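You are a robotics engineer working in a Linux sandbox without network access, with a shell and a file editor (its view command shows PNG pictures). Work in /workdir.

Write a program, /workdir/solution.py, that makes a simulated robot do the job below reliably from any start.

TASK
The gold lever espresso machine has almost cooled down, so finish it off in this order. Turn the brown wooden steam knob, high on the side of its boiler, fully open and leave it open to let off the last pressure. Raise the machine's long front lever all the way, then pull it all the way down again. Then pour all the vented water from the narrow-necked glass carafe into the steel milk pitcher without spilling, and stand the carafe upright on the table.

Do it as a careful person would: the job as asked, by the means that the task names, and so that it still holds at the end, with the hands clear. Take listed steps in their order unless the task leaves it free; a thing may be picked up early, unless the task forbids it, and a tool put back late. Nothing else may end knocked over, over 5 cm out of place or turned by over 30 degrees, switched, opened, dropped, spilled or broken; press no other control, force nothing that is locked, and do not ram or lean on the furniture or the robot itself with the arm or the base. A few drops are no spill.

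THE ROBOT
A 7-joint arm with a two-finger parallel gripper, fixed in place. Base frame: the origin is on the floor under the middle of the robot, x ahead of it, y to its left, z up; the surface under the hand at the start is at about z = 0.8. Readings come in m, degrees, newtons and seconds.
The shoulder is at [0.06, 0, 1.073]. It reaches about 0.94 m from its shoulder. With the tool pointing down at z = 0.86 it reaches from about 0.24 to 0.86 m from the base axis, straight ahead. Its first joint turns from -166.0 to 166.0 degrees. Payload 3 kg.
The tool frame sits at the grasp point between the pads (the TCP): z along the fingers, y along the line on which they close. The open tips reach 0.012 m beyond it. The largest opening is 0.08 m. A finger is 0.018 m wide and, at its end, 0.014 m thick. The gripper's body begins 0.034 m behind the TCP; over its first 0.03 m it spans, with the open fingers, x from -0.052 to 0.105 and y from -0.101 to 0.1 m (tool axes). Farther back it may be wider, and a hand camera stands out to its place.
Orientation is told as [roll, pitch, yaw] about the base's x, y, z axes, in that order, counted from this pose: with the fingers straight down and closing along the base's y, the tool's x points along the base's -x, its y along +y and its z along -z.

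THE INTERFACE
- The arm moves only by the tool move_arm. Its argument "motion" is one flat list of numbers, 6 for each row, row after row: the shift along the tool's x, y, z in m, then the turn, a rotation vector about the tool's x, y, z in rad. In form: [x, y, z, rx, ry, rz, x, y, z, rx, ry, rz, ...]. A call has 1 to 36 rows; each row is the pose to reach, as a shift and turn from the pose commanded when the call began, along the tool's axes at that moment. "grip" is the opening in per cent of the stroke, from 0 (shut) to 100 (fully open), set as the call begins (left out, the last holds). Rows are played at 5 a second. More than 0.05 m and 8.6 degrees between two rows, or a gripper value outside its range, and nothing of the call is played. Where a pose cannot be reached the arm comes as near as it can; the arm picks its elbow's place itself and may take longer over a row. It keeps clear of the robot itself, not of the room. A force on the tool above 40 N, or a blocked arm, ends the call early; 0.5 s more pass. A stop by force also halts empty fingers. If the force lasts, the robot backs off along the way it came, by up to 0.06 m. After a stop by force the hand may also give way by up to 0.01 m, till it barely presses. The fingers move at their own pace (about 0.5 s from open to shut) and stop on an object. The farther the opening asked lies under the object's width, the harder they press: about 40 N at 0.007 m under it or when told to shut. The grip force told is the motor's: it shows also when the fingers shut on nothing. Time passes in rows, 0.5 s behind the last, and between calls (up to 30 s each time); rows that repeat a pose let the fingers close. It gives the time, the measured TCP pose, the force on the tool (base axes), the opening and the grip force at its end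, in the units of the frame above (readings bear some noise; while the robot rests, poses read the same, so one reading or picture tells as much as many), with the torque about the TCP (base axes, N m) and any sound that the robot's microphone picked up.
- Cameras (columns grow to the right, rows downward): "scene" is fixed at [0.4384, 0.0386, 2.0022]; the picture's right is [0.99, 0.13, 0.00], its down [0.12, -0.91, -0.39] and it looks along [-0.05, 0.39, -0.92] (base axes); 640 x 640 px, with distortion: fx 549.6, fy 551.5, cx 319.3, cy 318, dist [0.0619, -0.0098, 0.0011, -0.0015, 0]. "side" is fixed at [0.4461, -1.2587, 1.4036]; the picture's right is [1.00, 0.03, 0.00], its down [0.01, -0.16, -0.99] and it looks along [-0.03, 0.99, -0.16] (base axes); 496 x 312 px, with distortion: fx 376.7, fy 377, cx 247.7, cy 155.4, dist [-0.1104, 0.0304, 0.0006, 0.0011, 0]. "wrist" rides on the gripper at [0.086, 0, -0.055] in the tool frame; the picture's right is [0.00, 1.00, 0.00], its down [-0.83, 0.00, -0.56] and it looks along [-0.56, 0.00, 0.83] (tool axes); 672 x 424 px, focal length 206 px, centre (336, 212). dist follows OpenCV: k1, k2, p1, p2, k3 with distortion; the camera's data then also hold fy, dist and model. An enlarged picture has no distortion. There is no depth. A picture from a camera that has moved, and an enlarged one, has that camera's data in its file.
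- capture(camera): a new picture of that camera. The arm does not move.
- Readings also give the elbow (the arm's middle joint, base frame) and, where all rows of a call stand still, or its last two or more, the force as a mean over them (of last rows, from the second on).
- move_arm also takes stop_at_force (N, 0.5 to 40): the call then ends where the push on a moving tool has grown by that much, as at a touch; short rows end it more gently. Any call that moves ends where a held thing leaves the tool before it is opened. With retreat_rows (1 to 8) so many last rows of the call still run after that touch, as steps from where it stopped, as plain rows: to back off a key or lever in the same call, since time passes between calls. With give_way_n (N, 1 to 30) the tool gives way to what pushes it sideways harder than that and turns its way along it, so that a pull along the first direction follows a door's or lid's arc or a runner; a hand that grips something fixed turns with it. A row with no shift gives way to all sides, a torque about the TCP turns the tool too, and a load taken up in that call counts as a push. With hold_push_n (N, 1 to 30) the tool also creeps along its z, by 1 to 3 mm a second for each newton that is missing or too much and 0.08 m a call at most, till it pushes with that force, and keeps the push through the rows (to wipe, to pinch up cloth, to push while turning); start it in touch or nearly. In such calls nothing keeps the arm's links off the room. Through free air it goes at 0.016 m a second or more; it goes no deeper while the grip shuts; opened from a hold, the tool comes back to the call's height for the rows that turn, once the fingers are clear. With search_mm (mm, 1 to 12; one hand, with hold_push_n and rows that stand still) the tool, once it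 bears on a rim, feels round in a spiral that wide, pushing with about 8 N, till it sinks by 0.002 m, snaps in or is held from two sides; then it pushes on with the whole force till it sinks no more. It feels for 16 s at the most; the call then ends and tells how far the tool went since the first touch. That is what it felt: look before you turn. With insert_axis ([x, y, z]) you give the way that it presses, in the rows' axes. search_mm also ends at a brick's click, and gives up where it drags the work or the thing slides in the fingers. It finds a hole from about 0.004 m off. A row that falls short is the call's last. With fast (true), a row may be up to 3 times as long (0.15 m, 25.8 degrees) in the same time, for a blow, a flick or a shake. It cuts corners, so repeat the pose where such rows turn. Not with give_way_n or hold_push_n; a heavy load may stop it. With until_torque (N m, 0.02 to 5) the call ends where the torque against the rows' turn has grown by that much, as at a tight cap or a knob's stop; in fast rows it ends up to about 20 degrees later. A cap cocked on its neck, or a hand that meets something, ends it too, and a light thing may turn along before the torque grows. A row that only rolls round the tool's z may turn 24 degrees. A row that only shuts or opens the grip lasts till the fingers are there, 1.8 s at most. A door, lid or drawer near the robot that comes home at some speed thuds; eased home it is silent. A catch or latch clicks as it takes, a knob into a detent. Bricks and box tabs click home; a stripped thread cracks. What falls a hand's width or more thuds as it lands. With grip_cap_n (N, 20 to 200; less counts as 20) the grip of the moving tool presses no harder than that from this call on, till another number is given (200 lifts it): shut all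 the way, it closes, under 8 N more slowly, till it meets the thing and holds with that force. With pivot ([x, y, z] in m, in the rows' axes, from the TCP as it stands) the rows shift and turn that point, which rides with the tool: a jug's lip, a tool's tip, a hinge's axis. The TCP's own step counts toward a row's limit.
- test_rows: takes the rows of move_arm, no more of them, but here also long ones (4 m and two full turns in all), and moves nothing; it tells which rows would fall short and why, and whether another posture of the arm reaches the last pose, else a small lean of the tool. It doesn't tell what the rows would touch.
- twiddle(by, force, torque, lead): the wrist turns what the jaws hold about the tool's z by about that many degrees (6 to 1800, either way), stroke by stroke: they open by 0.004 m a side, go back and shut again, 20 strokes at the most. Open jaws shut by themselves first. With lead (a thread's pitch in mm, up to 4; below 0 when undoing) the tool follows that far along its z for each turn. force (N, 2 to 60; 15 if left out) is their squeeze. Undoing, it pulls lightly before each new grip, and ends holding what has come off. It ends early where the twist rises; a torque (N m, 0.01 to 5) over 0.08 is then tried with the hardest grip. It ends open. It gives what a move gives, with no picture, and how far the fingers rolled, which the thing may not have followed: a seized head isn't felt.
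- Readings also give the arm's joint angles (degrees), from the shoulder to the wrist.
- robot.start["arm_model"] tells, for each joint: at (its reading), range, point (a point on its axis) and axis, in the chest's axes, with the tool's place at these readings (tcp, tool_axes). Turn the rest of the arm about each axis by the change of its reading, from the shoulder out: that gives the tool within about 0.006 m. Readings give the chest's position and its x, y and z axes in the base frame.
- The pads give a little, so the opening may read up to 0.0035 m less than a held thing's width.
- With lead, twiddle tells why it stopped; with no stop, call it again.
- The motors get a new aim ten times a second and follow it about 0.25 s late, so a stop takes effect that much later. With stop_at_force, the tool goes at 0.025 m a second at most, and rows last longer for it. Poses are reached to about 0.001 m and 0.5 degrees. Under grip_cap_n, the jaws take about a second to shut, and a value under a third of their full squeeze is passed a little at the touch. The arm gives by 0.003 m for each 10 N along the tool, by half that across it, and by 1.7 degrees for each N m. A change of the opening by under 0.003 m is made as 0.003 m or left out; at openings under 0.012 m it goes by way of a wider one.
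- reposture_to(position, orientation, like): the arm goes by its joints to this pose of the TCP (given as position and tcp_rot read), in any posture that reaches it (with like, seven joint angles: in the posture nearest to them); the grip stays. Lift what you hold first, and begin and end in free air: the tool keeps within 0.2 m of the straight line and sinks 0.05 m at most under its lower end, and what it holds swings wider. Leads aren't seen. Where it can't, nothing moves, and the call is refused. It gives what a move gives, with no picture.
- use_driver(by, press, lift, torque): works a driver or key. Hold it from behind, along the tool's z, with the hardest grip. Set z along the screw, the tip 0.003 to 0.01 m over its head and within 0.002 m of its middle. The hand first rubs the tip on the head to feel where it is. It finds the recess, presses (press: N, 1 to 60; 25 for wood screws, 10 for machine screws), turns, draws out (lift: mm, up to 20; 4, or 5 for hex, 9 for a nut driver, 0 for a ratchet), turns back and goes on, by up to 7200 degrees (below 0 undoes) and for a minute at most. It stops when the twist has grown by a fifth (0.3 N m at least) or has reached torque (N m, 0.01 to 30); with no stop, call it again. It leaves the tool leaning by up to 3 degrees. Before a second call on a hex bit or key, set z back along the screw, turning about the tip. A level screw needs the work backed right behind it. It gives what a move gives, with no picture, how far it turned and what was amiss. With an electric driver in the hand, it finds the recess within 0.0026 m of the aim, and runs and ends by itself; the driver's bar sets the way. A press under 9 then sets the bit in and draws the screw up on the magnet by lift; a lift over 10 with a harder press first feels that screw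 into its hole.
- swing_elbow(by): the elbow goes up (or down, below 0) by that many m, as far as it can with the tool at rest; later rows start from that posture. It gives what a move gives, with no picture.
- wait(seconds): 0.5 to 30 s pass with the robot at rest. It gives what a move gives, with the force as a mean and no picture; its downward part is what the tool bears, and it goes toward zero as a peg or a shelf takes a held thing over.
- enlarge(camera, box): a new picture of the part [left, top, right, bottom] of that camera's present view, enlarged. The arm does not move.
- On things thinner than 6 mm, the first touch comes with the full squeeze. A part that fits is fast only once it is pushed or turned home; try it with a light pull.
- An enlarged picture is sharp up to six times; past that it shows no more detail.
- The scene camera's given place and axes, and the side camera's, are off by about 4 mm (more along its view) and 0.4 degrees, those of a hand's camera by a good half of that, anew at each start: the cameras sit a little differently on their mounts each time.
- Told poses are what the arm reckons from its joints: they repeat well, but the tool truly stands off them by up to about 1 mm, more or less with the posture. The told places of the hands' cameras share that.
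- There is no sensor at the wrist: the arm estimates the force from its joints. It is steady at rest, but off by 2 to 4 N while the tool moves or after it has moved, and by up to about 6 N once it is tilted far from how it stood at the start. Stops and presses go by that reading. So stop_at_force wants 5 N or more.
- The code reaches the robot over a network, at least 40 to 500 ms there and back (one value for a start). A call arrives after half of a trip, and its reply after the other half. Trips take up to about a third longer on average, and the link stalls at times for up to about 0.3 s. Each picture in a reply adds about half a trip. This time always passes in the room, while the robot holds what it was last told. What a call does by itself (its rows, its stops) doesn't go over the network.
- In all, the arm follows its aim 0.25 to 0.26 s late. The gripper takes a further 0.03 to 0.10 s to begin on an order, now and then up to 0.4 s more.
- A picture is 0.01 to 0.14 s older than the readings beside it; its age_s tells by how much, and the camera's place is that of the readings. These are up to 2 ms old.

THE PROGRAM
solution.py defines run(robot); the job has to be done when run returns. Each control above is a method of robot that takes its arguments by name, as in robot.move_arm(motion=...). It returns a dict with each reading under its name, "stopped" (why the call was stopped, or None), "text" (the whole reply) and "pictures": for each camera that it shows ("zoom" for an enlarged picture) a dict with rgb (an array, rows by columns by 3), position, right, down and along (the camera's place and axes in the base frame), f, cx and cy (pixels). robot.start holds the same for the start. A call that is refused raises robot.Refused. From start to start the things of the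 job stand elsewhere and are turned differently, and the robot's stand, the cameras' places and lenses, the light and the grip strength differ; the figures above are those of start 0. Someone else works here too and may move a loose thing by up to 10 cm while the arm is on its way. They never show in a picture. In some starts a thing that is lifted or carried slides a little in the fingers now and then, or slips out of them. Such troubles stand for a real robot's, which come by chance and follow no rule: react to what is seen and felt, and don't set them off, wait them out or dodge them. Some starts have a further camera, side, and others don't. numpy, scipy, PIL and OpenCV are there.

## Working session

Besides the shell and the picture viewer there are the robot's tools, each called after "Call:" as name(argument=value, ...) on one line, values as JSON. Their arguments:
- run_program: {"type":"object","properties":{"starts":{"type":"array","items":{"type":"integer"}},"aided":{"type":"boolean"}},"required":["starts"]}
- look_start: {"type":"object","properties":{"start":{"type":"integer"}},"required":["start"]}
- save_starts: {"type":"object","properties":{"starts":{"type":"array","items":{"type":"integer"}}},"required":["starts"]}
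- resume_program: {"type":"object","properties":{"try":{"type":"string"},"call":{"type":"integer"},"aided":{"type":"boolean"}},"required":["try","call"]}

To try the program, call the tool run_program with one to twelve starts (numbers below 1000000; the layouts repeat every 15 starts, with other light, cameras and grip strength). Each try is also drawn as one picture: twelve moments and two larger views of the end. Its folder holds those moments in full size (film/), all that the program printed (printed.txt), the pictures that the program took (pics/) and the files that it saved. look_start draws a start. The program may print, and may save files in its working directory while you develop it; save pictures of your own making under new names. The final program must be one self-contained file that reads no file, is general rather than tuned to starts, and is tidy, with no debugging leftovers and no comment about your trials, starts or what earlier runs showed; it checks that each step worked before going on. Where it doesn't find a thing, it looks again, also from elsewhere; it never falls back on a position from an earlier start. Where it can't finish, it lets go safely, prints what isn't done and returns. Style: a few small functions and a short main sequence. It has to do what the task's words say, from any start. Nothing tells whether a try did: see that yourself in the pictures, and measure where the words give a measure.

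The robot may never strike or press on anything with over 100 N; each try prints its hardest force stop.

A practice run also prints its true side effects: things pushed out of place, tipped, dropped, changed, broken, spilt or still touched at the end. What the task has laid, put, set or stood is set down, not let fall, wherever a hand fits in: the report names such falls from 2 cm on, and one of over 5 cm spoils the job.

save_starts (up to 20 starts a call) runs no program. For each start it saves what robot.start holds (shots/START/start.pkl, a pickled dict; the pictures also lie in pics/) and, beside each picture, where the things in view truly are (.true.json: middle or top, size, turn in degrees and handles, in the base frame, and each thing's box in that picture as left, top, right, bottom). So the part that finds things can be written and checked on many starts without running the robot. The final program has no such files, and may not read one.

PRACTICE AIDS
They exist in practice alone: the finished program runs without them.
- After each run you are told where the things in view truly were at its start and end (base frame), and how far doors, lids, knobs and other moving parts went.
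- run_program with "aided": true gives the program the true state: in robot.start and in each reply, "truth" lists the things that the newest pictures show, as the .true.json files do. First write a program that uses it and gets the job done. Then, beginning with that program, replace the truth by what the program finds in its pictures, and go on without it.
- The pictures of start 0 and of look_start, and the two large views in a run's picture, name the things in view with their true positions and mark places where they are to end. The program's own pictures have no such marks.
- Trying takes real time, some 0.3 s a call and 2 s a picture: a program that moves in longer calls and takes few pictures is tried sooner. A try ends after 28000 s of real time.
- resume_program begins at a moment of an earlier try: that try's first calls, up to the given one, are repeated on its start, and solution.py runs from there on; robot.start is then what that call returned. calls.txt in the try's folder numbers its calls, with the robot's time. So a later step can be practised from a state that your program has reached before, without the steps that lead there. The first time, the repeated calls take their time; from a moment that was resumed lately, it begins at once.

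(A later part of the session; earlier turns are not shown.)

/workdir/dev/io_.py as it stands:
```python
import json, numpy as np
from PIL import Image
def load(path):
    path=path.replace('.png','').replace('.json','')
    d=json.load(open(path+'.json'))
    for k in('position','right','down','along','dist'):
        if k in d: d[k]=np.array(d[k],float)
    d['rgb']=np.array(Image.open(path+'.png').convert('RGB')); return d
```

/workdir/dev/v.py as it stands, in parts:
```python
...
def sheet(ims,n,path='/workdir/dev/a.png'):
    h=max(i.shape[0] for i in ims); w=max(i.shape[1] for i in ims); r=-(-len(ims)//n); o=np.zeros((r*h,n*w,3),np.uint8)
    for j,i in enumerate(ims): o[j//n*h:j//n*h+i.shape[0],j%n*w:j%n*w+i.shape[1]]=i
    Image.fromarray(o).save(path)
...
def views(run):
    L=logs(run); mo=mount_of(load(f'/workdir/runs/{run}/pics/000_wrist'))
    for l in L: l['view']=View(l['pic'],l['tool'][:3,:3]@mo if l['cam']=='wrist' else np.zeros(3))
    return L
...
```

Call:
run_program(starts=[6,7,8,9,10,11,12,13,14,15], aided=true)

```text
start 6: the program ran to its end; ended at 173 s after 109 calls; force stops 0; side effects: none; picture: runs/016_start6/film.png
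truly, at the start (base frame, m): steam knob middle [0.9, 0.0, 1.028], turned to 0.0 degrees (shut 0.0, open 120.0); brew lever middle [0.597, 0.12, 1.048], turned to -0.0 degrees (shut 0.0, open 62.0); glass carafe middle [0.362, -0.36, 0.871], turned 26.0 degrees; milk pitcher middle [0.601, -0.176, 0.847], turned -93.0 degrees; wooden table top [0.649, -0.5, 0.8], turned -90.0 degrees
truly, at the end (base frame, m): steam knob middle [0.9, 0.0, 1.028], turned to 120.0 degrees (shut 0.0, open 120.0); brew lever middle [0.597, 0.12, 1.05], turned to 0.4 degrees (shut 0.0, open 62.0); glass carafe middle [0.358, -0.364, 0.871], turned 25.0 degrees; milk pitcher middle [0.601, -0.176, 0.847], turned -93.0 degrees; wooden table top [0.649, -0.5, 0.8], turned -90.0 degrees; basket box lid middle [0.547, -0.339, 0.864], turned to -0.0 degrees (shut 0.0, open 150.0); basket box middle [0.55, -0.336, 0.832], turned 131.0 degrees; coffee tamper middle [0.65, -0.542, 0.845], turned -70.0 degrees; bubble wrap middle [0.644, -0.519, 0.803], its own corners [[0.595, -0.422, 0.809], [0.597, -0.618, 0.809], [0.703, -0.62, 0.803], [0.695, -0.421, 0.803]], 100% lying open; tamper cap middle [0.65, -0.542, 0.818], turned -70.0 degrees; espresso cup middle [0.482, -0.09, 0.828], turned 180.0 degrees
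truly, parts that move: steam knob turns from 0 (shut) to 120 (open) degrees: 0 at the start, 0 to 120 on the way, 120 at the end; brew lever turns from 0 (shut) to 62 (open) degrees: -0 at the start, -0 to 62 on the way, 0.4 at the end; piston rod slides from 0 (shut) to 36 (open) mm: -0 at the start, -0 to 33.5 on the way, 0.2 at the end; steam wand turns from 0 (shut) to 55 (open) degrees: -0 at the start, -0 to -0 on the way, -0 at the end; gauge needle turns from 0 (shut) to 270 (open) degrees: 7.8 at the start, 7.8 to 7.8 on the way, 7.8 at the end; dial turns from 0 (shut) to 355 (open) degrees: 0 at the start, 0 to 0 on the way, 0 at the end; basket box lid turns from 0 (shut) to 150 (open) degrees: -0 at the start, -0 to -0 on the way, -0 at the end
20 40 59 76 95 112 120 120 (0.0392, 25.4, [4.8, -1.3, -0.1], None)
handle 0.0313
stop 62.46 [-3.7, 1.5, -7.2] True
stop 0.2 [-2.8, 2.3, -4.1] True
plan 1.7593520384465091 0.23015238471551103 59.99999999999999 -15 75 [ 42. -65. -91.  98.  24. 101.  86.] [  48.  -78. -113.  111.    6.   84.   64.]
neck 0.0616 25.0 [  49.  -75. -115.  111.    8.   85.   62.]
pour 1.494252628073951 0 62
stopped in row 18: the force on the tool changed by as much as was asked; the commanded pose now lies on the row's line, as far along as the tool got 0.0014828403716707905
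CARAFE MOVED [ 0.362 -0.36   0.8  ] [ 0.358 -0.364  0.8  ] [0.3238, -0.4258, 1.0561]

start 7: the program ran to its end; ended at 202 s after 131 calls; force stops 0; side effects: none; picture: runs/016_start7/film.png
truly, at the start (base frame, m): steam knob middle [0.636, 0.707, 1.028], turned to 0.0 degrees (shut 0.0, open 120.0); brew lever middle [0.337, 0.578, 1.048], turned to -0.0 degrees (shut 0.0, open 62.0); glass carafe middle [0.472, 0.266, 0.871], turned -13.0 degrees; milk pitcher middle [0.762, 0.434, 0.847], turned 33.0 degrees; wooden table top [0.812, 0.176, 0.8], turned -45.0 degrees
truly, at the end (base frame, m): steam knob middle [0.636, 0.707, 1.028], turned to 120.0 degrees (shut 0.0, open 120.0); brew lever middle [0.337, 0.577, 1.048], turned to -0.0 degrees (shut 0.0, open 62.0); glass carafe middle [0.473, 0.263, 0.871], turned -15.0 degrees; milk pitcher middle [0.762, 0.434, 0.847], turned 33.0 degrees; wooden table top [0.812, 0.176, 0.8], turned -45.0 degrees; basket box lid middle [0.691, 0.283, 0.864], turned to -0.0 degrees (shut 0.0, open 150.0); basket box middle [0.692, 0.287, 0.832], turned 177.0 degrees; espresso cup middle [0.469, 0.412, 0.828], turned -135.0 degrees; espresso cup middle [0.416, 0.487, 0.828], turned 155.0 degrees; coffee tamper middle [0.843, 0.147, 0.845], turned -25.0 degrees; bubble wrap middle [0.822, 0.159, 0.803], its own corners [[0.719, 0.193, 0.809], [0.859, 0.056, 0.809], [0.936, 0.129, 0.803], [0.789, 0.264, 0.803]], 100% lying open; tamper cap middle [0.843, 0.147, 0.818], turned -25.0 degrees
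truly, parts that move: steam knob turns from 0 (shut) to 120 (open) degrees: 0 at the start, 0 to 120 on the way, 120 at the end; brew lever turns from 0 (shut) to 62 (open) degrees: -0 at the start, -0 to 62 on the way, -0 at the end; piston rod slides from 0 (shut) to 36 (open) mm: -0 at the start, -0 to 33.5 on the way, -0 at the end; steam wand turns from 0 (shut) to 55 (open) degrees: -0 at the start, -0 to -0 on the way, -0 at the end; boiler switch turns from 0 (shut) to 50 (open) degrees: -0 at the start, -0 to -0 on the way, -0 at the end; dial turns from 0 (shut) to 355 (open) degrees: 0 at the start, 0 to 0 on the way, 0 at the end; basket box lid turns from 0 (shut) to 150 (open) degrees: -0 at the start, -0 to -0 on the way, -0 at the end; tamper box lid turns from 0 (shut) to 150 (open) degrees: -0 at the start, -0 to -0 on the way, -0 at the end
6 17 24 35 41 52 60 71 78 89 95 106 114 120 120 (0.0395, 28.6, [1.7, 0.9, 0.1], None)
handle 0.0313
stop 62.39 [-0.1, -4.5, -1.9] True
stop -0.06 [-2.5, 0.3, -1.5] True
plan 1.8938551193696318 0.23376848554443863 119.99999999999999 -45 75 [ 27.   8. -31. 113.  75. 120.  55.] [ 30.  36. -24. 119.  78. 110.  22.]
neck 0.0601 29.4 [ 29.  36. -23. 119.  78. 110.  22.]
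pour 1.5856230459181317 -60 62
   [-34.   0.   1.] 108 [-37.   1.   7.] 107 0.64 0.06
   [-41.  -0.   2.] 125 [-42.  -0.   3.] 126 0.65 0.0572
stopped in row 19: the force on the tool changed by as much as was asked; the commanded pose now lies on the row's line, as far along as the tool got -0.0008524510113177008
CARAFE MOVED [0.472 0.266 0.8  ] [0.473 0.263 0.8  ] [0.5097, 0.1995, 1.0559]

start 8: the program ran to its end; ended at 206 s after 117 calls; force stops 1, the hardest at 40 N; side effects: none; picture: runs/016_start8/film.png
truly, at the start (base frame, m): steam knob middle [0.742, -0.601, 1.028], turned to 0.0 degrees (shut 0.0, open 120.0); brew lever middle [0.613, -0.302, 1.048], turned to -0.0 degrees (shut 0.0, open 62.0); glass carafe middle [0.163, -0.315, 0.871], turned -114.0 degrees; milk pitcher middle [0.454, -0.609, 0.847], turned -75.0 degrees; wooden table top [0.211, -0.777, 0.8], turned -135.0 degrees
truly, at the end (base frame, m): steam knob middle [0.743, -0.601, 1.028], turned to 120.0 degrees (shut 0.0, open 120.0); brew lever middle [0.613, -0.302, 1.048], turned to -0.0 degrees (shut 0.0, open 62.0); glass carafe middle [0.163, -0.316, 0.871], turned -113.0 degrees; milk pitcher middle [0.454, -0.609, 0.847], turned -75.0 degrees; wooden table top [0.211, -0.777, 0.8], turned -135.0 degrees; basket box lid middle [0.187, -0.524, 0.864], turned to -0.0 degrees (shut 0.0, open 150.0); basket box middle [0.191, -0.525, 0.832], turned 87.0 degrees; espresso cup middle [0.317, -0.303, 0.828], turned 135.0 degrees; espresso cup middle [0.391, -0.249, 0.828], turned 65.0 degrees
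truly, parts that move: steam knob turns from 0 (shut) to 120 (open) degrees: 0 at the start, 0 to 120 on the way, 120 at the end; brew lever turns from 0 (shut) to 62 (open) degrees: -0 at the start, -0 to 60.8 on the way, -0 at the end; piston rod slides from 0 (shut) to 36 (open) mm: -0 at the start, -0 to 32.9 on the way, -0 at the end; steam wand turns from 0 (shut) to 55 (open) degrees: -0 at the start, -0 to -0 on the way, -0 at the end; gauge needle turns from 0 (shut) to 270 (open) degrees: 7.8 at the start, 7.8 to 7.8 on the way, 7.8 at the end; boiler switch turns from 0 (shut) to 50 (open) degrees: -0 at the start, -0 to -0 on the way, -0 at the end; dial turns from 0 (shut) to 355 (open) degrees: 0 at the start, 0 to 0 on the way, 0 at the end; basket box lid turns from 0 (shut) to 150 (open) degrees: -0 at the start, -0 to -0 on the way, -0 at the end
12 24 37 48 60 72 84 96 109 120 120 (0.0391, 43.3, [-1.7, 0.6, -0.1], 'stopped in row 9: the force on the tool passed its limit at 40 N (the readings are from after the stop); the commanded pose is now the measured one')
handle 0.0313
stop 61.02 [-5.2, -0.3, 0.7] True
stop 61.21 [-3.8, -1.9, 2.8] True
stop 0.06 [1.4, -0.2, 2.3] True
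plan 1.8986950330041492 0.21333400652817364 59.99999999999999 -60 75 [-109.   14.   11.  101.   42.  147.   40.] [-104.   33.   12.  121.   28.  111.   18.]
neck 0.0611 42.3 [-102.   33.   10.  121.   28.  111.   17.]
   [-35.   0.   4.] 0 [-35.   0.   3.] 0 0.5 0.0611
pour 1.6582747906443107 -60 75
stopped in row 19: the force on the tool changed by as much as was asked; the commanded pose now lies on the row's line, as far along as the tool got -0.00027461350463631184
   [-35.   0.   3.] 0 [-35.   0.   4.] 0 0.49 0.0608

start 9: the program ran to its end; ended at 198 s after 124 calls; force stops 0; side effects: none; picture: runs/016_start9/film.png
truly, at the start (base frame, m): steam knob middle [0.636, 0.707, 1.028], turned to 0.0 degrees (shut 0.0, open 120.0); brew lever middle [0.337, 0.578, 1.048], turned to -0.0 degrees (shut 0.0, open 62.0); glass carafe middle [0.174, 0.269, 0.871], turned -98.0 degrees; milk pitcher middle [0.586, 0.487, 0.847], turned 131.0 degrees; wooden table top [0.812, 0.176, 0.8], turned -45.0 degrees
truly, at the end (base frame, m): steam knob middle [0.637, 0.707, 1.028], turned to 120.0 degrees (shut 0.0, open 120.0); brew lever middle [0.337, 0.577, 1.048], turned to -0.0 degrees (shut 0.0, open 62.0); glass carafe middle [0.177, 0.267, 0.871], turned -98.0 degrees; milk pitcher middle [0.586, 0.487, 0.847], turned 131.0 degrees; wooden table top [0.812, 0.176, 0.8], turned -45.0 degrees; espresso cup middle [0.375, 0.319, 0.828], turned -135.0 degrees; espresso cup middle [0.322, 0.394, 0.828], turned 155.0 degrees; basket box lid middle [0.598, 0.189, 0.864], turned to -0.0 degrees (shut 0.0, open 150.0); basket box middle [0.598, 0.194, 0.832], turned 177.0 degrees
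truly, parts that move: steam knob turns from 0 (shut) to 120 (open) degrees: 0 at the start, 0 to 120 on the way, 120 at the end; brew lever turns from 0 (shut) to 62 (open) degrees: -0 at the start, -0 to 62 on the way, -0 at the end; piston rod slides from 0 (shut) to 36 (open) mm: -0 at the start, -0 to 33.5 on the way, -0 at the end; steam wand turns from 0 (shut) to 55 (open) degrees: -0 at the start, -0 to -0 on the way, -0 at the end; gauge needle turns from 0 (shut) to 270 (open) degrees: 7.8 at the start, 7.5 to 7.8 on the way, 7.5 at the end; boiler switch turns from 0 (shut) to 50 (open) degrees: -0 at the start, -0 to -0 on the way, -0 at the end; dial turns from 0 (shut) to 355 (open) degrees: 0 at the start, 0 to 0 on the way, 0 at the end; basket box lid turns from 0 (shut) to 150 (open) degrees: -0 at the start, -0 to -0 on the way, -0 at the end
10 21 32 42 53 63 74 85 96 107 114 120 120 (0.0392, 38.7, [5.9, 5.7, 4.1], None)
handle 0.0311
stop 62.33 [-2.1, -2.5, 1.5] True
stop -0.06 [0.9, -6.3, 3.3] True
plan 2.665996859798482 0.8944351639352868 150.0 -60 75 [ 28. -22. -14. 143.  59. 125.  50.] [ 35.  17.  -7. 152.  59.  98.   9.]
neck 0.0609 38.7 [ 32.  16.  -4. 152.  59.  97.   9.]
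   [-36.  -1.   1.] 0 [-36.   1.   6.] 3 0.7 0.0609
pour 1.70743912389585 -60 75
stopped in row 16: the force on the tool changed by as much as was asked; the commanded pose now lies on the row's line, as far along as the tool got 0.0014682389518192451
CARAFE MOVED [0.174 0.269 0.8  ] [0.177 0.267 0.8  ] [0.2396, 0.2302, 1.0563]

start 10: the program ran to its end; ended at 210 s after 127 calls; force stops 0; side effects: none; picture: runs/016_start10/film.png
truly, at the start (base frame, m): steam knob middle [0.707, -0.636, 1.028], turned to 0.0 degrees (shut 0.0, open 120.0); brew lever middle [0.578, -0.337, 1.048], turned to -0.0 degrees (shut 0.0, open 62.0); glass carafe middle [0.056, -0.424, 0.871], turned 124.0 degrees; milk pitcher middle [0.469, -0.725, 0.847], turned -112.0 degrees; wooden table top [0.176, -0.812, 0.8], turned -135.0 degrees
truly, at the end (base frame, m): steam knob middle [0.707, -0.636, 1.028], turned to 120.0 degrees (shut 0.0, open 120.0); brew lever middle [0.578, -0.337, 1.048], turned to -0.0 degrees (shut 0.0, open 62.0); glass carafe middle [0.04, -0.421, 0.871], turned 136.0 degrees; milk pitcher middle [0.469, -0.725, 0.847], turned -112.0 degrees; wooden table top [0.176, -0.812, 0.8], turned -135.0 degrees; basket box lid middle [0.225, -0.633, 0.864], turned to -0.0 degrees (shut 0.0, open 150.0); basket box middle [0.229, -0.634, 0.832], turned 87.0 degrees; espresso cup middle [0.354, -0.411, 0.828], turned 135.0 degrees
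truly, parts that move: steam knob turns from 0 (shut) to 120 (open) degrees: 0 at the start, 0 to 120 on the way, 120 at the end; brew lever turns from 0 (shut) to 62 (open) degrees: -0 at the start, -0 to 62 on the way, -0 at the end; piston rod slides from 0 (shut) to 36 (open) mm: -0 at the start, -0 to 33.5 on the way, -0 at the end; steam wand turns from 0 (shut) to 55 (open) degrees: -0 at the start, -0 to -0 on the way, -0 at the end; gauge needle turns from 0 (shut) to 270 (open) degrees: 7.8 at the start, 7.8 to 7.8 on the way, 7.8 at the end; dial turns from 0 (shut) to 355 (open) degrees: 0 at the start, 0 to 0 on the way, 0 at the end; left table drawer slides from 0 (shut) to 280 (open) mm: 0 at the start, 0 to 0 on the way, 0 at the end; basket box lid turns from 0 (shut) to 150 (open) degrees: -0 at the start, -0 to -0 on the way, -0 at the end
9 20 30 41 52 60 71 79 89 96 107 114 120 120 (0.0393, 32.8, [1.6, -3.5, 1.3], None)
handle 0.0313
stop 62.41 [-4.9, 3.3, -1.4] True
stop -0.02 [-1.3, -0.2, 1.3] True
plan 1.892766242572535 0.25244110543013104 29.999999999999996 -60 62 [-91.  26. -36.  89.  64. 152.  44.] [-85.  44. -31. 106.  53. 127.  11.]
neck 0.0614 32.5 [-85.  44. -30. 106.  52. 127.  12.]
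   [-35.   0.   3.] 0 [-35.   1.   5.] 1 0.5 0.0614
   [-38.  -1.   3.] 2 [-40.   1.   4.] 1 0.55 0.0601
pour 1.6227407561006268 -60 62
   [-39.  -1.   2.] 107 [-42.   2.  10.] 107 0.55 0.0598
   [-39.  -1.   3.] 125 [-40.   2.   5.] 127 0.61 0.0598
   [-43.   1.   3.] 3 [-43.   1.   6.] 1 0.56 0.0585
stopped in row 19: the force on the tool changed by as much as was asked; the commanded pose now lies on the row's line, as far along as the tool got 0.000289811320516864
   [-43.   0.   3.] 1 [-44.   1.   5.] 1 0.46 0.0585
CARAFE MOVED [ 0.056 -0.424  0.8  ] [ 0.04  -0.421  0.8  ] [-0.0096, -0.4616, 1.0559]

start 11: the program ran to its end; ended at 219 s after 128 calls; force stops 0; side effects: none; picture: runs/016_start11/film.png
truly, at the start (base frame, m): steam knob middle [0.636, 0.707, 1.028], turned to 0.0 degrees (shut 0.0, open 120.0); brew lever middle [0.337, 0.578, 1.048], turned to -0.0 degrees (shut 0.0, open 62.0); glass carafe middle [0.23, 0.361, 0.871], turned 173.0 degrees; milk pitcher middle [0.719, 0.454, 0.847], turned 100.0 degrees; wooden table top [0.812, 0.176, 0.8], turned -45.0 degrees
truly, at the end (base frame, m): steam knob middle [0.636, 0.707, 1.028], turned to 120.0 degrees (shut 0.0, open 120.0); brew lever middle [0.337, 0.577, 1.05], turned to 0.4 degrees (shut 0.0, open 62.0); glass carafe middle [0.227, 0.371, 0.871], turned 167.0 degrees; milk pitcher middle [0.719, 0.454, 0.847], turned 100.0 degrees; wooden table top [0.812, 0.176, 0.8], turned -45.0 degrees; espresso cup middle [0.346, 0.418, 0.828], turned 155.0 degrees; espresso cup middle [0.4, 0.343, 0.828], turned -135.0 degrees; measuring jug middle [0.184, 0.651, 0.872], turned -33.0 degrees
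truly, parts that move: steam knob turns from 0 (shut) to 120 (open) degrees: 0 at the start, 0 to 120 on the way, 120 at the end; brew lever turns from 0 (shut) to 62 (open) degrees: -0 at the start, -0 to 62 on the way, 0.4 at the end; piston rod slides from 0 (shut) to 36 (open) mm: -0 at the start, -0 to 33.5 on the way, 0.2 at the end; gauge needle turns from 0 (shut) to 270 (open) degrees: 7.8 at the start, 7.5 to 7.8 on the way, 7.5 at the end; steam wand turns from 0 (shut) to 55 (open) degrees: -0 at the start, -0 to -0 on the way, -0 at the end; boiler switch turns from 0 (shut) to 50 (open) degrees: -0 at the start, -0 to -0 on the way, -0 at the end; dial turns from 0 (shut) to 355 (open) degrees: 0 at the start, 0 to 0 on the way, 0 at the end; basket box lid turns from 0 (shut) to 150 (open) degrees: -0 at the start, -0 to -0 on the way, -0 at the end
9 20 31 42 52 60 71 78 89 96 107 115 120 120 (0.0391, 30.6, [2.1, 0.7, 2.4], None)
handle 0.0313
stop 62.44 [0.4, -4.7, -5.7] True
stop 0.31 [-0.4, -6.3, -5.2] True
plan 2.893240464152855 0.5441601491064475 0.0 15 75 [ 90. -26.  19. 148. -74. 100. -57.] [ 82.  19.  15. 149. -86.  96. -13.]
neck 0.0612 30.9 [ 83.  19.  13. 149. -86.  95. -12.]
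   [-35.   0.   2.] 0 [-35.  -1.   6.] 1 0.58 0.0612
pour 2.2486233276342755 15 75
   [-41.  -0.  -1.] 1 [-41.  -0.   3.] 1 0.72 0.0574
   [-42.   0.   0.] 58 [-42.   1.   4.] 57 0.74 0.0571
stopped in row 17: the force on the tool changed by as much as was asked; the commanded pose now lies on the row's line, as far along as the tool got 0.0018612575509130425
CARAFE MOVED [0.23  0.361 0.8  ] [0.227 0.371 0.8  ] [0.1522, 0.3611, 1.0555]

start 12: the program ran to its end; ended at 217 s after 125 calls; force stops 0; side effects: none; picture: runs/016_start12/film.png
truly, at the start (base frame, m): steam knob middle [0.672, 0.672, 1.028], turned to 0.0 degrees (shut 0.0, open 120.0); brew lever middle [0.373, 0.542, 1.048], turned to -0.0 degrees (shut 0.0, open 62.0); glass carafe middle [0.581, 0.246, 0.871], turned 129.0 degrees; milk pitcher middle [0.726, 0.439, 0.847], turned 26.0 degrees; wooden table top [0.848, 0.141, 0.8], turned -45.0 degrees
truly, at the end (base frame, m): steam knob middle [0.672, 0.672, 1.028], turned to 120.0 degrees (shut 0.0, open 120.0); brew lever middle [0.373, 0.542, 1.048], turned to -0.0 degrees (shut 0.0, open 62.0); glass carafe middle [0.581, 0.242, 0.871], turned 128.0 degrees; milk pitcher middle [0.726, 0.439, 0.847], turned 26.0 degrees; wooden table top [0.848, 0.141, 0.8], turned -45.0 degrees; basket box lid middle [0.726, 0.247, 0.864], turned to -0.0 degrees (shut 0.0, open 150.0); basket box middle [0.726, 0.251, 0.832], turned 177.0 degrees; espresso cup middle [0.503, 0.376, 0.828], turned -135.0 degrees; coffee tamper middle [0.879, 0.112, 0.845], turned -25.0 degrees; bubble wrap middle [0.858, 0.123, 0.803], its own corners [[0.755, 0.158, 0.809], [0.894, 0.021, 0.809], [0.971, 0.094, 0.803], [0.824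, 0.229, 0.803]], 100% lying open; tamper cap middle [0.879, 0.112, 0.818], turned -25.0 degrees; espresso cup middle [0.45, 0.451, 0.828], turned 155.0 degrees; latte cup middle [0.944, 0.196, 0.839], turned -45.0 degrees
truly, parts that move: steam knob turns from 0 (shut) to 120 (open) degrees: 0 at the start, 0 to 120 on the way, 120 at the end; brew lever turns from 0 (shut) to 62 (open) degrees: -0 at the start, -0 to 61.5 on the way, -0 at the end; piston rod slides from 0 (shut) to 36 (open) mm: -0 at the start, -0 to 33.3 on the way, -0 at the end; gauge needle turns from 0 (shut) to 270 (open) degrees: 7.8 at the start, 7.5 to 7.8 on the way, 7.5 at the end; steam wand turns from 0 (shut) to 55 (open) degrees: -0 at the start, -0 to -0 on the way, -0 at the end; boiler switch turns from 0 (shut) to 50 (open) degrees: -0 at the start, -0 to -0 on the way, -0 at the end; dial turns from 0 (shut) to 355 (open) degrees: 0 at the start, 0 to 0 on the way, 0 at the end; basket box lid turns from 0 (shut) to 150 (open) degrees: -0 at the start, -0 to -0 on the way, -0 at the end
11 22 32 43 53 64 74 85 96 107 116 120 120 (0.0394, 32.0, [7.0, 7.0, 3.5], None)
handle 0.0313
stop 61.95 [-1.6, -1.7, 2.2] True
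stop -0.13 [-0.2, -1.3, 2.9] True
plan 1.870228853263571 0.23205523615977958 105.00000000000001 -30 75 [ 10.  13. -17. 107.  82. 111.  59.] [ 14.  40. -12. 110.  85. 102.  30.]
neck 0.0605 32.1 [ 14.  40. -12. 110.  85. 102.  30.]
pour 1.643921571172529 -30 75
stopped in row 20: the force on the tool changed by as much as was asked; the commanded pose now lies on the row's line, as far along as the tool got -0.0015076597667823544
CARAFE MOVED [0.581 0.246 0.8  ] [0.581 0.242 0.8  ] [0.6, 0.172, 1.0562]

start 13: the program ran to its end; ended at 216 s after 126 calls; force stops 0; side effects: none; picture: runs/016_start13/film.png
truly, at the start (base frame, m): steam knob middle [0.672, 0.672, 1.028], turned to 0.0 degrees (shut 0.0, open 120.0); brew lever middle [0.373, 0.542, 1.048], turned to -0.0 degrees (shut 0.0, open 62.0); glass carafe middle [0.361, 0.064, 0.871], turned 143.0 degrees; milk pitcher middle [0.55, 0.263, 0.847], turned 68.0 degrees; wooden table top [0.848, 0.141, 0.8], turned -45.0 degrees
truly, at the end (base frame, m): steam knob middle [0.672, 0.672, 1.028], turned to 120.0 degrees (shut 0.0, open 120.0); brew lever middle [0.372, 0.541, 1.064], turned to 4.3 degrees (shut 0.0, open 62.0); glass carafe middle [0.366, 0.062, 0.871], turned 143.0 degrees; milk pitcher middle [0.55, 0.263, 0.847], turned 68.0 degrees; wooden table top [0.848, 0.141, 0.8], turned -45.0 degrees; basket box lid middle [0.635, 0.155, 0.864], turned to -0.0 degrees (shut 0.0, open 150.0); basket box middle [0.635, 0.16, 0.832], turned 177.0 degrees; espresso cup middle [0.413, 0.286, 0.828], turned -135.0 degrees; espresso cup middle [0.36, 0.36, 0.828], turned 155.0 degrees
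truly, parts that move: steam knob turns from 0 (shut) to 120 (open) degrees: 0 at the start, 0 to 120 on the way, 120 at the end; brew lever turns from 0 (shut) to 62 (open) degrees: -0 at the start, -0 to 62 on the way, 4.3 at the end; piston rod slides from 0 (shut) to 36 (open) mm: -0 at the start, -0 to 33.5 on the way, 2.3 at the end; steam wand turns from 0 (shut) to 55 (open) degrees: -0 at the start, -0 to -0 on the way, -0 at the end; basket box lid turns from 0 (shut) to 150 (open) degrees: -0 at the start, -0 to -0 on the way, -0 at the end; gauge needle turns from 0 (shut) to 270 (open) degrees: 7.8 at the start, 7.5 to 7.8 on the way, 7.5 at the end; boiler switch turns from 0 (shut) to 50 (open) degrees: -0 at the start, -0 to -0 on the way, -0 at the end; dial turns from 0 (shut) to 355 (open) degrees: 0 at the start, 0 to 0 on the way, 0 at the end
10 21 31 42 53 61 72 81 92 102 113 120 120 (0.0394, 24.9, [0.5, 1.7, 3.8], None)
handle 0.0316
stop 62.57 [-4.2, -3.3, -4.3] True
stop 3.19 [0.0, -5.6, -0.8] True
stop 3.42 [-0.2, -5.9, -1.3] True
stop 3.77 [0.1, -4.8, -3.0] True
stop 4.06 [-1.3, -4.5, -2.9] True
plan 1.8184777239054442 0.18790903577944046 165.0 -30 75 [ 18.  21. -26.  91.  25. 160.  15.] [ 20.  36. -20. 117.  21. 121.  -1.]
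neck 0.0609 25.0 [ 18.  35. -18. 117.  20. 121.   0.]
pour 1.5954166842139972 -30 75
stopped in row 19: the force on the tool changed by as much as was asked; the commanded pose now lies on the row's line, as far along as the tool got 0.00040964883800176377
CARAFE MOVED [0.361 0.064 0.8  ] [0.366 0.062 0.8  ] [0.4341, 0.0438, 1.0566]

start 14: the program ran to its end; ended at 207 s after 127 calls; force stops 0; side effects: none; picture: runs/016_start14/film.png
truly, at the start (base frame, m): steam knob middle [0.672, 0.672, 1.028], turned to 0.0 degrees (shut 0.0, open 120.0); brew lever middle [0.373, 0.542, 1.048], turned to -0.0 degrees (shut 0.0, open 62.0); glass carafe middle [0.491, 0.193, 0.871], turned 91.0 degrees; milk pitcher middle [0.652, 0.537, 0.847], turned 150.0 degrees; wooden table top [0.848, 0.141, 0.8], turned -45.0 degrees
truly, at the end (base frame, m): steam knob middle [0.672, 0.672, 1.028], turned to 120.0 degrees (shut 0.0, open 120.0); brew lever middle [0.373, 0.542, 1.049], turned to 0.3 degrees (shut 0.0, open 62.0); glass carafe middle [0.489, 0.189, 0.871], turned 93.0 degrees; milk pitcher middle [0.652, 0.537, 0.847], turned 151.0 degrees; wooden table top [0.848, 0.141, 0.8], turned -45.0 degrees; basket box lid middle [0.657, 0.249, 0.864], turned to -0.0 degrees (shut 0.0, open 150.0); basket box middle [0.658, 0.253, 0.832], turned 177.0 degrees; espresso cup middle [0.435, 0.378, 0.828], turned -135.0 degrees; coffee tamper middle [0.879, 0.112, 0.845], turned -25.0 degrees; bubble wrap middle [0.858, 0.123, 0.803], its own corners [[0.755, 0.158, 0.809], [0.894, 0.021, 0.809], [0.971, 0.094, 0.803], [0.824, 0.229, 0.803]], 100% lying open; espresso cup middle [0.382, 0.453, 0.828], turned 155.0 degrees; tamper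 cap middle [0.879, 0.112, 0.818], turned -25.0 degrees
truly, parts that move: steam knob turns from 0 (shut) to 120 (open) degrees: 0 at the start, 0 to 120 on the way, 120 at the end; brew lever turns from 0 (shut) to 62 (open) degrees: -0 at the start, -0 to 62 on the way, 0.3 at the end; basket box lid turns from 0 (shut) to 150 (open) degrees: -0 at the start, -0 to -0 on the way, -0 at the end; piston rod slides from 0 (shut) to 36 (open) mm: -0 at the start, -0 to 33.5 on the way, 0.2 at the end; steam wand turns from 0 (shut) to 55 (open) degrees: -0 at the start, -0 to -0 on the way, -0 at the end; gauge needle turns from 0 (shut) to 270 (open) degrees: 7.8 at the start, 7.8 to 7.8 on the way, 7.8 at the end; boiler switch turns from 0 (shut) to 50 (open) degrees: -0 at the start, -0 to -0 on the way, -0 at the end; dial turns from 0 (shut) to 355 (open) degrees: 0 at the start, 0 to 0 on the way, 0 at the end
10 20 31 41 52 60 70 78 88 96 107 114 120 120 (0.0392, 26.1, [1.0, 0.3, 2.9], None)
handle 0.0314
stop 62.48 [-1.1, -4.2, -5.3] True
stop 0.23 [0.5, -4.4, -2.5] True
plan 2.307218239648578 0.23408953245745284 119.99999999999999 -30 75 [ 20.  13. -33. 107.  72. 130.  53.] [ 23.  39. -26. 116.  71. 116.  20.]
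neck 0.0616 26.3 [ 24.  39. -26. 116.  71. 116.  21.]
pour 2.061387549919368 -30 75
   [-37.  -1.   3.] 106 [-38.   2.   7.] 107 0.52 0.0608
stopped in row 19: the force on the tool changed by as much as was asked; the commanded pose now lies on the row's line, as far along as the tool got 0.00020026174985188216
CARAFE MOVED [0.491 0.193 0.8  ] [0.489 0.189 0.8  ] [0.5291, 0.1265, 1.0556]

start 15: the program ran to its end; ended at 212 s after 129 calls; force stops 0; side effects: none; picture: runs/016_start15/film.png
truly, at the start (base frame, m): steam knob middle [0.636, 0.707, 1.028], turned to 0.0 degrees (shut 0.0, open 120.0); brew lever middle [0.337, 0.578, 1.048], turned to -0.0 degrees (shut 0.0, open 62.0); glass carafe middle [0.341, 0.166, 0.871], turned -41.0 degrees; milk pitcher middle [0.593, 0.492, 0.847], turned -101.0 degrees; wooden table top [0.812, 0.176, 0.8], turned -45.0 degrees
truly, at the end (base frame, m): steam knob middle [0.636, 0.707, 1.028], turned to 120.0 degrees (shut 0.0, open 120.0); brew lever middle [0.337, 0.578, 1.048], turned to 0.0 degrees (shut 0.0, open 62.0); glass carafe middle [0.344, 0.165, 0.871], turned -41.0 degrees; milk pitcher middle [0.593, 0.492, 0.847], turned -101.0 degrees; wooden table top [0.812, 0.176, 0.8], turned -45.0 degrees; basket box lid middle [0.622, 0.214, 0.864], turned to -0.0 degrees (shut 0.0, open 150.0); espresso cup middle [0.4, 0.344, 0.828], turned -135.0 degrees; basket box middle [0.622, 0.218, 0.832], turned 177.0 degrees; espresso cup middle [0.347, 0.418, 0.828], turned 155.0 degrees
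truly, parts that move: steam knob turns from 0 (shut) to 120 (open) degrees: 0 at the start, 0 to 120 on the way, 120 at the end; brew lever turns from 0 (shut) to 62 (open) degrees: -0 at the start, -0 to 62 on the way, 0 at the end; piston rod slides from 0 (shut) to 36 (open) mm: -0 at the start, -0 to 33.5 on the way, 0 at the end; steam wand turns from 0 (shut) to 55 (open) degrees: -0 at the start, -0 to -0 on the way, -0 at the end; gauge needle turns from 0 (shut) to 270 (open) degrees: 7.8 at the start, 7.7 to 7.8 on the way, 7.7 at the end; boiler switch turns from 0 (shut) to 50 (open) degrees: -0 at the start, -0 to -0 on the way, -0 at the end; dial turns from 0 (shut) to 355 (open) degrees: 0 at the start, 0 to 0 on the way, 0 at the end; basket box lid turns from 0 (shut) to 150 (open) degrees: -0 at the start, -0 to -0 on the way, -0 at the end
5 16 23 34 41 51 59 70 77 88 95 106 114 120 120 (0.0394, 30.4, [3.2, -1.2, 1.6], None)
handle 0.0314
stop 62.41 [0.6, -3.7, -4.5] True
stop 0.05 [0.6, -4.2, -2.4] True
plan 1.8577519983108897 0.20337803244306557 165.0 -60 75 [ 28.  16. -26.  98.  41. 153.  31.] [ 31.  35. -20. 120.  33. 119.   5.]
neck 0.0614 30.0 [ 30.  34. -19. 120.  33. 119.   5.]
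pour 1.614478747788337 -60 75
stopped in row 19: the force on the tool changed by as much as was asked; the commanded pose now lies on the row's line, as far along as the tool got 8.31755179121485e-05
CARAFE MOVED [0.341 0.166 0.8  ] [0.344 0.165 0.8  ] [0.4146, 0.1466, 1.0562]
```

```bash
cd /workdir; cat > dev/p11.py <<'EOF'
exec(open('/workdir/dev/v.py').read())
ims=[]
for run in('016_start10','016_start11'):
    L=views(run)
    for l in L[-4:]:
        t=l['truth']['glass carafe']; print(run,l['tag'],t['centre'],t['yaw'],t['tilt'],t['foot_top_z'],l['tool'][:3,3].round(4),l['width'])
    ims+=[l['pic']['rgb'] for l in L[-3:]]
sheet(ims,3)
EOF
python3 dev/p11.py; tail -8 runs/016_start10/calls.txt
```

```text
016_start10 hold [0.418, -0.767, 1.022] 65.0 1 [0.95, 1.093] [ 0.4157 -0.7654  1.0612] 0.0598
016_start10 hold [0.051, -0.424, 1.019] 126.0 3 [0.947, 1.092] [ 0.0498 -0.4238  1.0619] 0.0585
016_start10 hold [0.053, -0.425, 0.871] 126.0 1 [0.8, 0.943] [ 0.0511 -0.4258  0.9142] 0.0585
016_start10 carafe [0.04, -0.421, 0.871] 136.0 0 [0.8, 0.941] [-0.0096 -0.4616  1.0559] 0.08
016_start11 hold [0.711, 0.419, 1.023] 180.0 2 [0.95, 1.095] [0.7146 0.42   1.0647] 0.0571
016_start11 hold [0.226, 0.36, 1.022] 165.0 1 [0.95, 1.093] [0.2287 0.3604 1.0627] 0.0571
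016_start11 hold [0.227, 0.36, 0.871] 165.0 1 [0.8, 0.942] [0.2296 0.3599 0.9129] 0.0571
016_start11 carafe [0.227, 0.371, 0.871] 167.0 0 [0.8, 0.941] [0.1522 0.3611 1.0555] 0.08
120 197.8 s move_arm
121 197.9 s capture
122 200.1 s move_arm
123 204.5 s move_arm
124 204.6 s capture
125 206.6 s move_arm
126 209.6 s move_arm
127 209.8 s capture
```

View /workdir/dev/a.png

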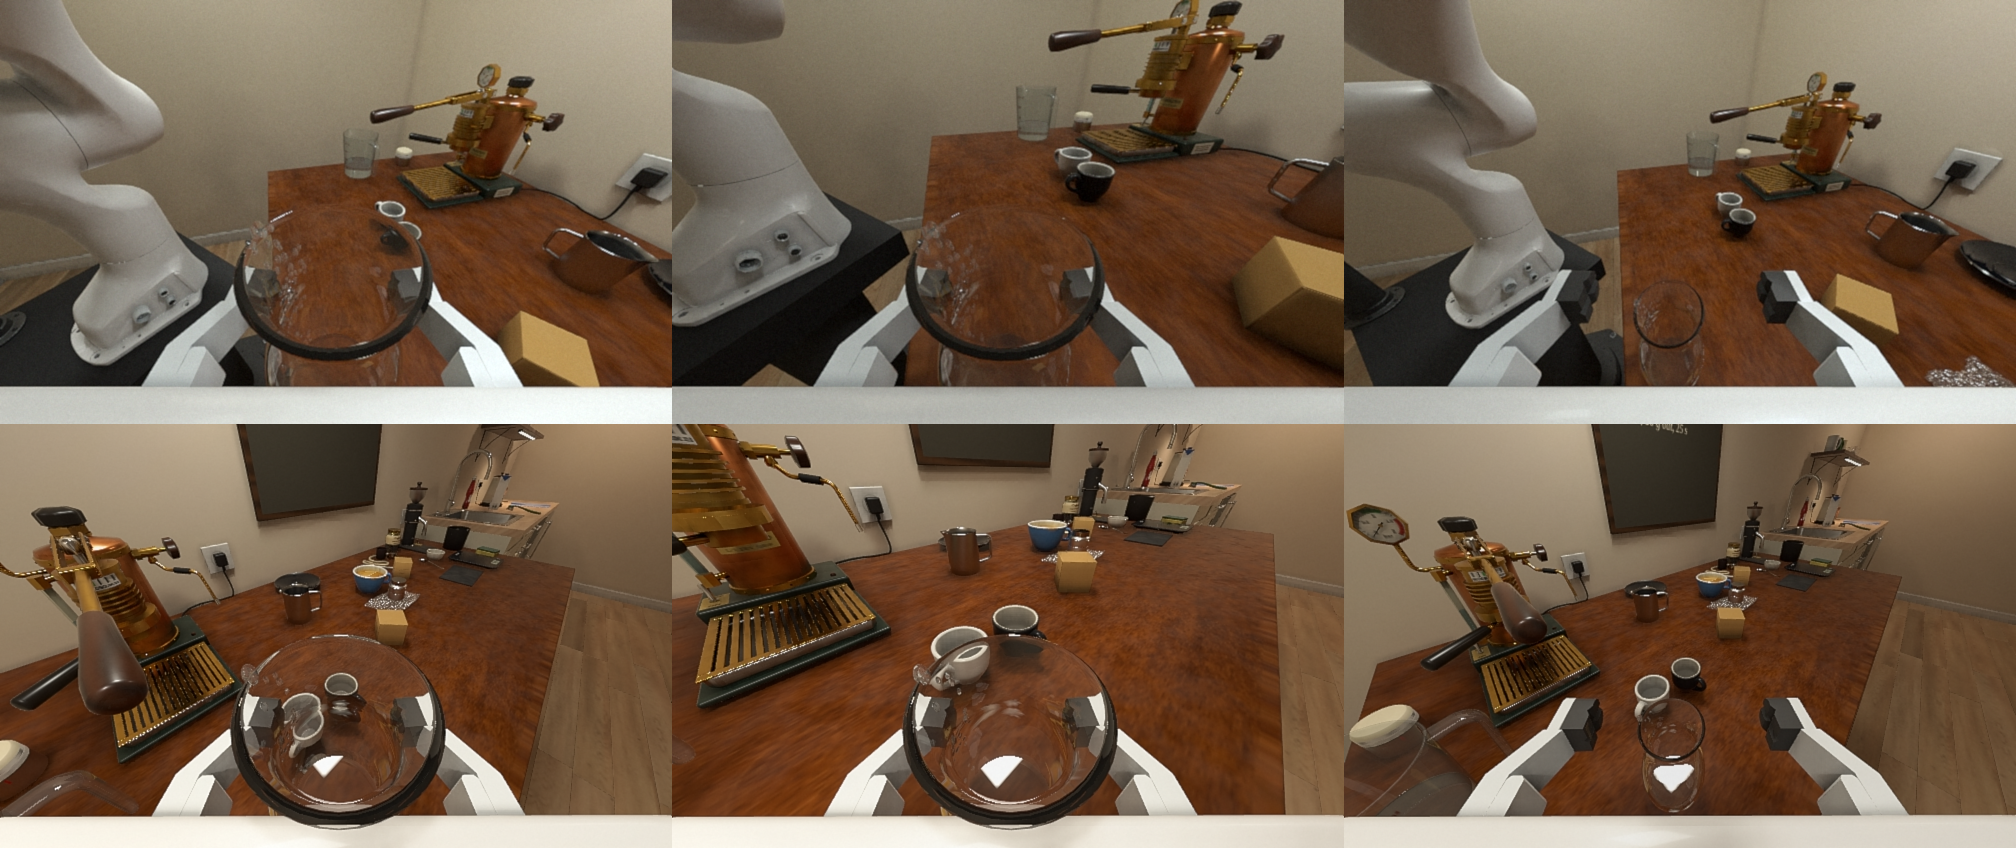

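```bash
cd /workdir; tail -6 runs/016_start11/calls.txt; cat > solution.py <<'EOF'
import numpy as np
def run(robot):
    def look(tag, r):
        c = robot.capture(camera="wrist")
        t = [t for t in c["truth"] if t["name"] == "glass carafe"][0]
        print(tag, r["position"], r["width"], r["finger_force"], r["ft_force"], t["centre"], t["yaw"], t["tilt"], t["foot_top_z"])
    look("start", robot.wait(seconds=0.5))
    for g in (74, 78, 84, 92, 100):
        look(g, robot.move_arm(motion=[0] * 12, grip=g))
    for i in range(6):
        look("back", robot.move_arm(motion=[0, 0, -0.004, 0, 0, 0]))
EOF
```

```text
123 209.8 s move_arm
124 213.8 s move_arm
125 214.0 s capture
126 216.0 s move_arm
127 219.1 s move_arm
128 219.3 s capture
```

Call:
resume_program(try="016_start11", call=125, aided=true)

```text
start 11: the program ran to its end; ended at 231 s after 24 calls; force stops 0; side effects: none; picture: runs/017_start11/film.png
truly, at the start (base frame, m): steam knob middle [0.636, 0.707, 1.028], turned to 0.0 degrees (shut 0.0, open 120.0); brew lever middle [0.337, 0.578, 1.048], turned to -0.0 degrees (shut 0.0, open 62.0); glass carafe middle [0.23, 0.361, 0.871], turned 173.0 degrees; milk pitcher middle [0.719, 0.454, 0.847], turned 100.0 degrees; wooden table top [0.812, 0.176, 0.8], turned -45.0 degrees
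truly, at the end (base frame, m): steam knob middle [0.636, 0.707, 1.028], turned to 120.0 degrees (shut 0.0, open 120.0); brew lever middle [0.337, 0.577, 1.05], turned to 0.4 degrees (shut 0.0, open 62.0); glass carafe middle [0.228, 0.361, 0.871], turned 165.0 degrees; milk pitcher middle [0.719, 0.454, 0.847], turned 100.0 degrees; wooden table top [0.812, 0.176, 0.8], turned -45.0 degrees; espresso cup middle [0.346, 0.418, 0.828], turned 155.0 degrees; espresso cup middle [0.4, 0.343, 0.828], turned -135.0 degrees; measuring jug middle [0.184, 0.651, 0.872], turned -33.0 degrees; drip grate middle [0.442, 0.682, 0.831], turned -45.0 degrees; portafilter middle [0.406, 0.714, 0.948], turned 175.0 degrees; drip tray middle [0.442, 0.682, 0.821], turned -45.0 degrees; basket box lid middle [0.622, 0.213, 0.864], turned to -0.0 degrees (shut 0.0, open 150.0); basket box middle [0.622, 0.218, 0.832], turned 177.0 degrees
truly, parts that move: steam knob turns from 0 (shut) to 120 (open) degrees: 0 at the start, 0 to 120 on the way, 120 at the end; brew lever turns from 0 (shut) to 62 (open) degrees: -0 at the start, -0 to 62 on the way, 0.4 at the end; piston rod slides from 0 (shut) to 36 (open) mm: -0 at the start, -0 to 33.5 on the way, 0.2 at the end; steam wand turns from 0 (shut) to 55 (open) degrees: -0 at the start, -0 to -0 on the way, -0 at the end; boiler switch turns from 0 (shut) to 50 (open) degrees: -0 at the start, -0 to -0 on the way, -0 at the end; dial turns from 0 (shut) to 355 (open) degrees: 0 at the start, 0 to 0 on the way, 0 at the end; basket box lid turns from 0 (shut) to 150 (open) degrees: -0 at the start, -0 to -0 on the way, -0 at the end
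start [0.2294, 0.3598, 0.9128] 0.0571 30.5 [0.4, 2.1, 5.3] [0.227, 0.36, 0.871] 165.0 1 [0.8, 0.942]
74 [0.2295, 0.36, 0.9128] 0.0594 0.5 [0.7, 0.5, 7.7] [0.228, 0.361, 0.871] 165.0 0 [0.8, 0.941]
78 [0.2295, 0.36, 0.9127] 0.0624 0.0 [0.6, -0.3, 6.7] [0.228, 0.361, 0.871] 165.0 0 [0.8, 0.941]
84 [0.2295, 0.36, 0.9128] 0.0673 0.0 [0.6, -0.2, 6.6] [0.228, 0.361, 0.871] 165.0 0 [0.8, 0.941]
92 [0.2295, 0.36, 0.9128] 0.0733 0.1 [0.4, -0.3, 6.7] [0.228, 0.361, 0.871] 165.0 0 [0.8, 0.941]
100 [0.2295, 0.36, 0.9128] 0.08 0.1 [0.6, -0.3, 6.7] [0.228, 0.361, 0.871] 165.0 0 [0.8, 0.941]
back [0.2253, 0.3603, 0.913] 0.08 0.0 [1.4, 0.1, 3.0] [0.228, 0.361, 0.871] 165.0 0 [0.8, 0.941]
back [0.2211, 0.3606, 0.9139] 0.08 0.0 [2.2, 1.0, 1.3] [0.228, 0.361, 0.871] 165.0 0 [0.8, 0.941]
back [0.2174, 0.3601, 0.9135] 0.08 0.1 [1.9, 0.6, 3.8] [0.228, 0.361, 0.871] 165.0 0 [0.8, 0.941]
back [0.2132, 0.3605, 0.9138] 0.08 0.1 [0.0, 0.8, 2.4] [0.228, 0.361, 0.871] 165.0 0 [0.8, 0.941]
back [0.2094, 0.36, 0.914] 0.08 0.1 [0.6, 0.5, 3.5] [0.228, 0.361, 0.871] 165.0 0 [0.8, 0.941]
back [0.2056, 0.3601, 0.9152] 0.08 0.0 [-0.6, 0.0, 2.1] [0.228, 0.361, 0.871] 165.0 0 [0.8, 0.941]
```

```bash
cd /workdir; sed -i 's/for g in (74, 78, 84, 92, 100):/for g in (100,):/; s/motion=\[0\] \* 12, grip=g/motion=[0] * 30, grip=g, grip_cap_n=200/' solution.py
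```

```text
(no output)
```

Call:
resume_program(try="016_start11", call=125, aided=true)

```text
start 11: the program ran to its end; ended at 225 s after 16 calls; force stops 0; side effects: carafe is still touched; picture: runs/018_start11/film.png
truly, at the start (base frame, m): steam knob middle [0.636, 0.707, 1.028], turned to 0.0 degrees (shut 0.0, open 120.0); brew lever middle [0.337, 0.578, 1.048], turned to -0.0 degrees (shut 0.0, open 62.0); glass carafe middle [0.23, 0.361, 0.871], turned 173.0 degrees; milk pitcher middle [0.719, 0.454, 0.847], turned 100.0 degrees; wooden table top [0.812, 0.176, 0.8], turned -45.0 degrees
truly, at the end (base frame, m): steam knob middle [0.636, 0.707, 1.028], turned to 120.0 degrees (shut 0.0, open 120.0); brew lever middle [0.337, 0.577, 1.05], turned to 0.4 degrees (shut 0.0, open 62.0); glass carafe middle [0.223, 0.372, 0.871], turned 176.0 degrees; milk pitcher middle [0.719, 0.454, 0.847], turned 100.0 degrees; wooden table top [0.812, 0.176, 0.8], turned -45.0 degrees; espresso cup middle [0.346, 0.418, 0.828], turned 155.0 degrees; espresso cup middle [0.4, 0.343, 0.828], turned -135.0 degrees; measuring jug middle [0.184, 0.651, 0.872], turned -33.0 degrees; drip grate middle [0.442, 0.682, 0.831], turned -45.0 degrees; portafilter middle [0.406, 0.714, 0.948], turned 175.0 degrees; drip tray middle [0.442, 0.682, 0.821], turned -45.0 degrees; basket box lid middle [0.622, 0.213, 0.864], turned to -0.0 degrees (shut 0.0, open 150.0); basket box middle [0.622, 0.218, 0.832], turned 177.0 degrees
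truly, parts that move: steam knob turns from 0 (shut) to 120 (open) degrees: 0 at the start, 0 to 120 on the way, 120 at the end; brew lever turns from 0 (shut) to 62 (open) degrees: -0 at the start, -0 to 0.4 on the way, 0.4 at the end; basket box lid turns from 0 (shut) to 150 (open) degrees: -0 at the start, -0 to -0 on the way, -0 at the end
start [0.2296, 0.3599, 0.913] 0.0571 30.7 [0.4, 2.1, 5.3] [0.227, 0.36, 0.871] 165.0 1 [0.8, 0.942]
100 [0.2297, 0.3599, 0.913] 0.08 0.1 [0.6, 0.7, 5.7] [0.228, 0.371, 0.871] 166.0 0 [0.8, 0.941]
back [0.2251, 0.3602, 0.9129] 0.08 0.0 [0.6, -1.3, 3.1] [0.228, 0.371, 0.871] 166.0 0 [0.8, 0.941]
back [0.2207, 0.3601, 0.9132] 0.08 0.0 [0.3, 1.1, 2.8] [0.227, 0.371, 0.871] 167.0 0 [0.8, 0.941]
back [0.2175, 0.3604, 0.9136] 0.08 0.1 [1.9, 1.4, 3.5] [0.227, 0.371, 0.871] 169.0 0 [0.8, 0.941]
back [0.2128, 0.3604, 0.9136] 0.08 0.0 [1.3, 2.3, 2.8] [0.225, 0.372, 0.871] 172.0 0 [0.8, 0.941]
back [0.2095, 0.3604, 0.9144] 0.08 0.1 [1.4, 1.1, 2.7] [0.224, 0.372, 0.871] 174.0 0 [0.8, 0.941]
back [0.2054, 0.3599, 0.9144] 0.08 0.0 [1.3, 1.0, 2.7] [0.223, 0.372, 0.871] 176.0 0 [0.8, 0.941]
```

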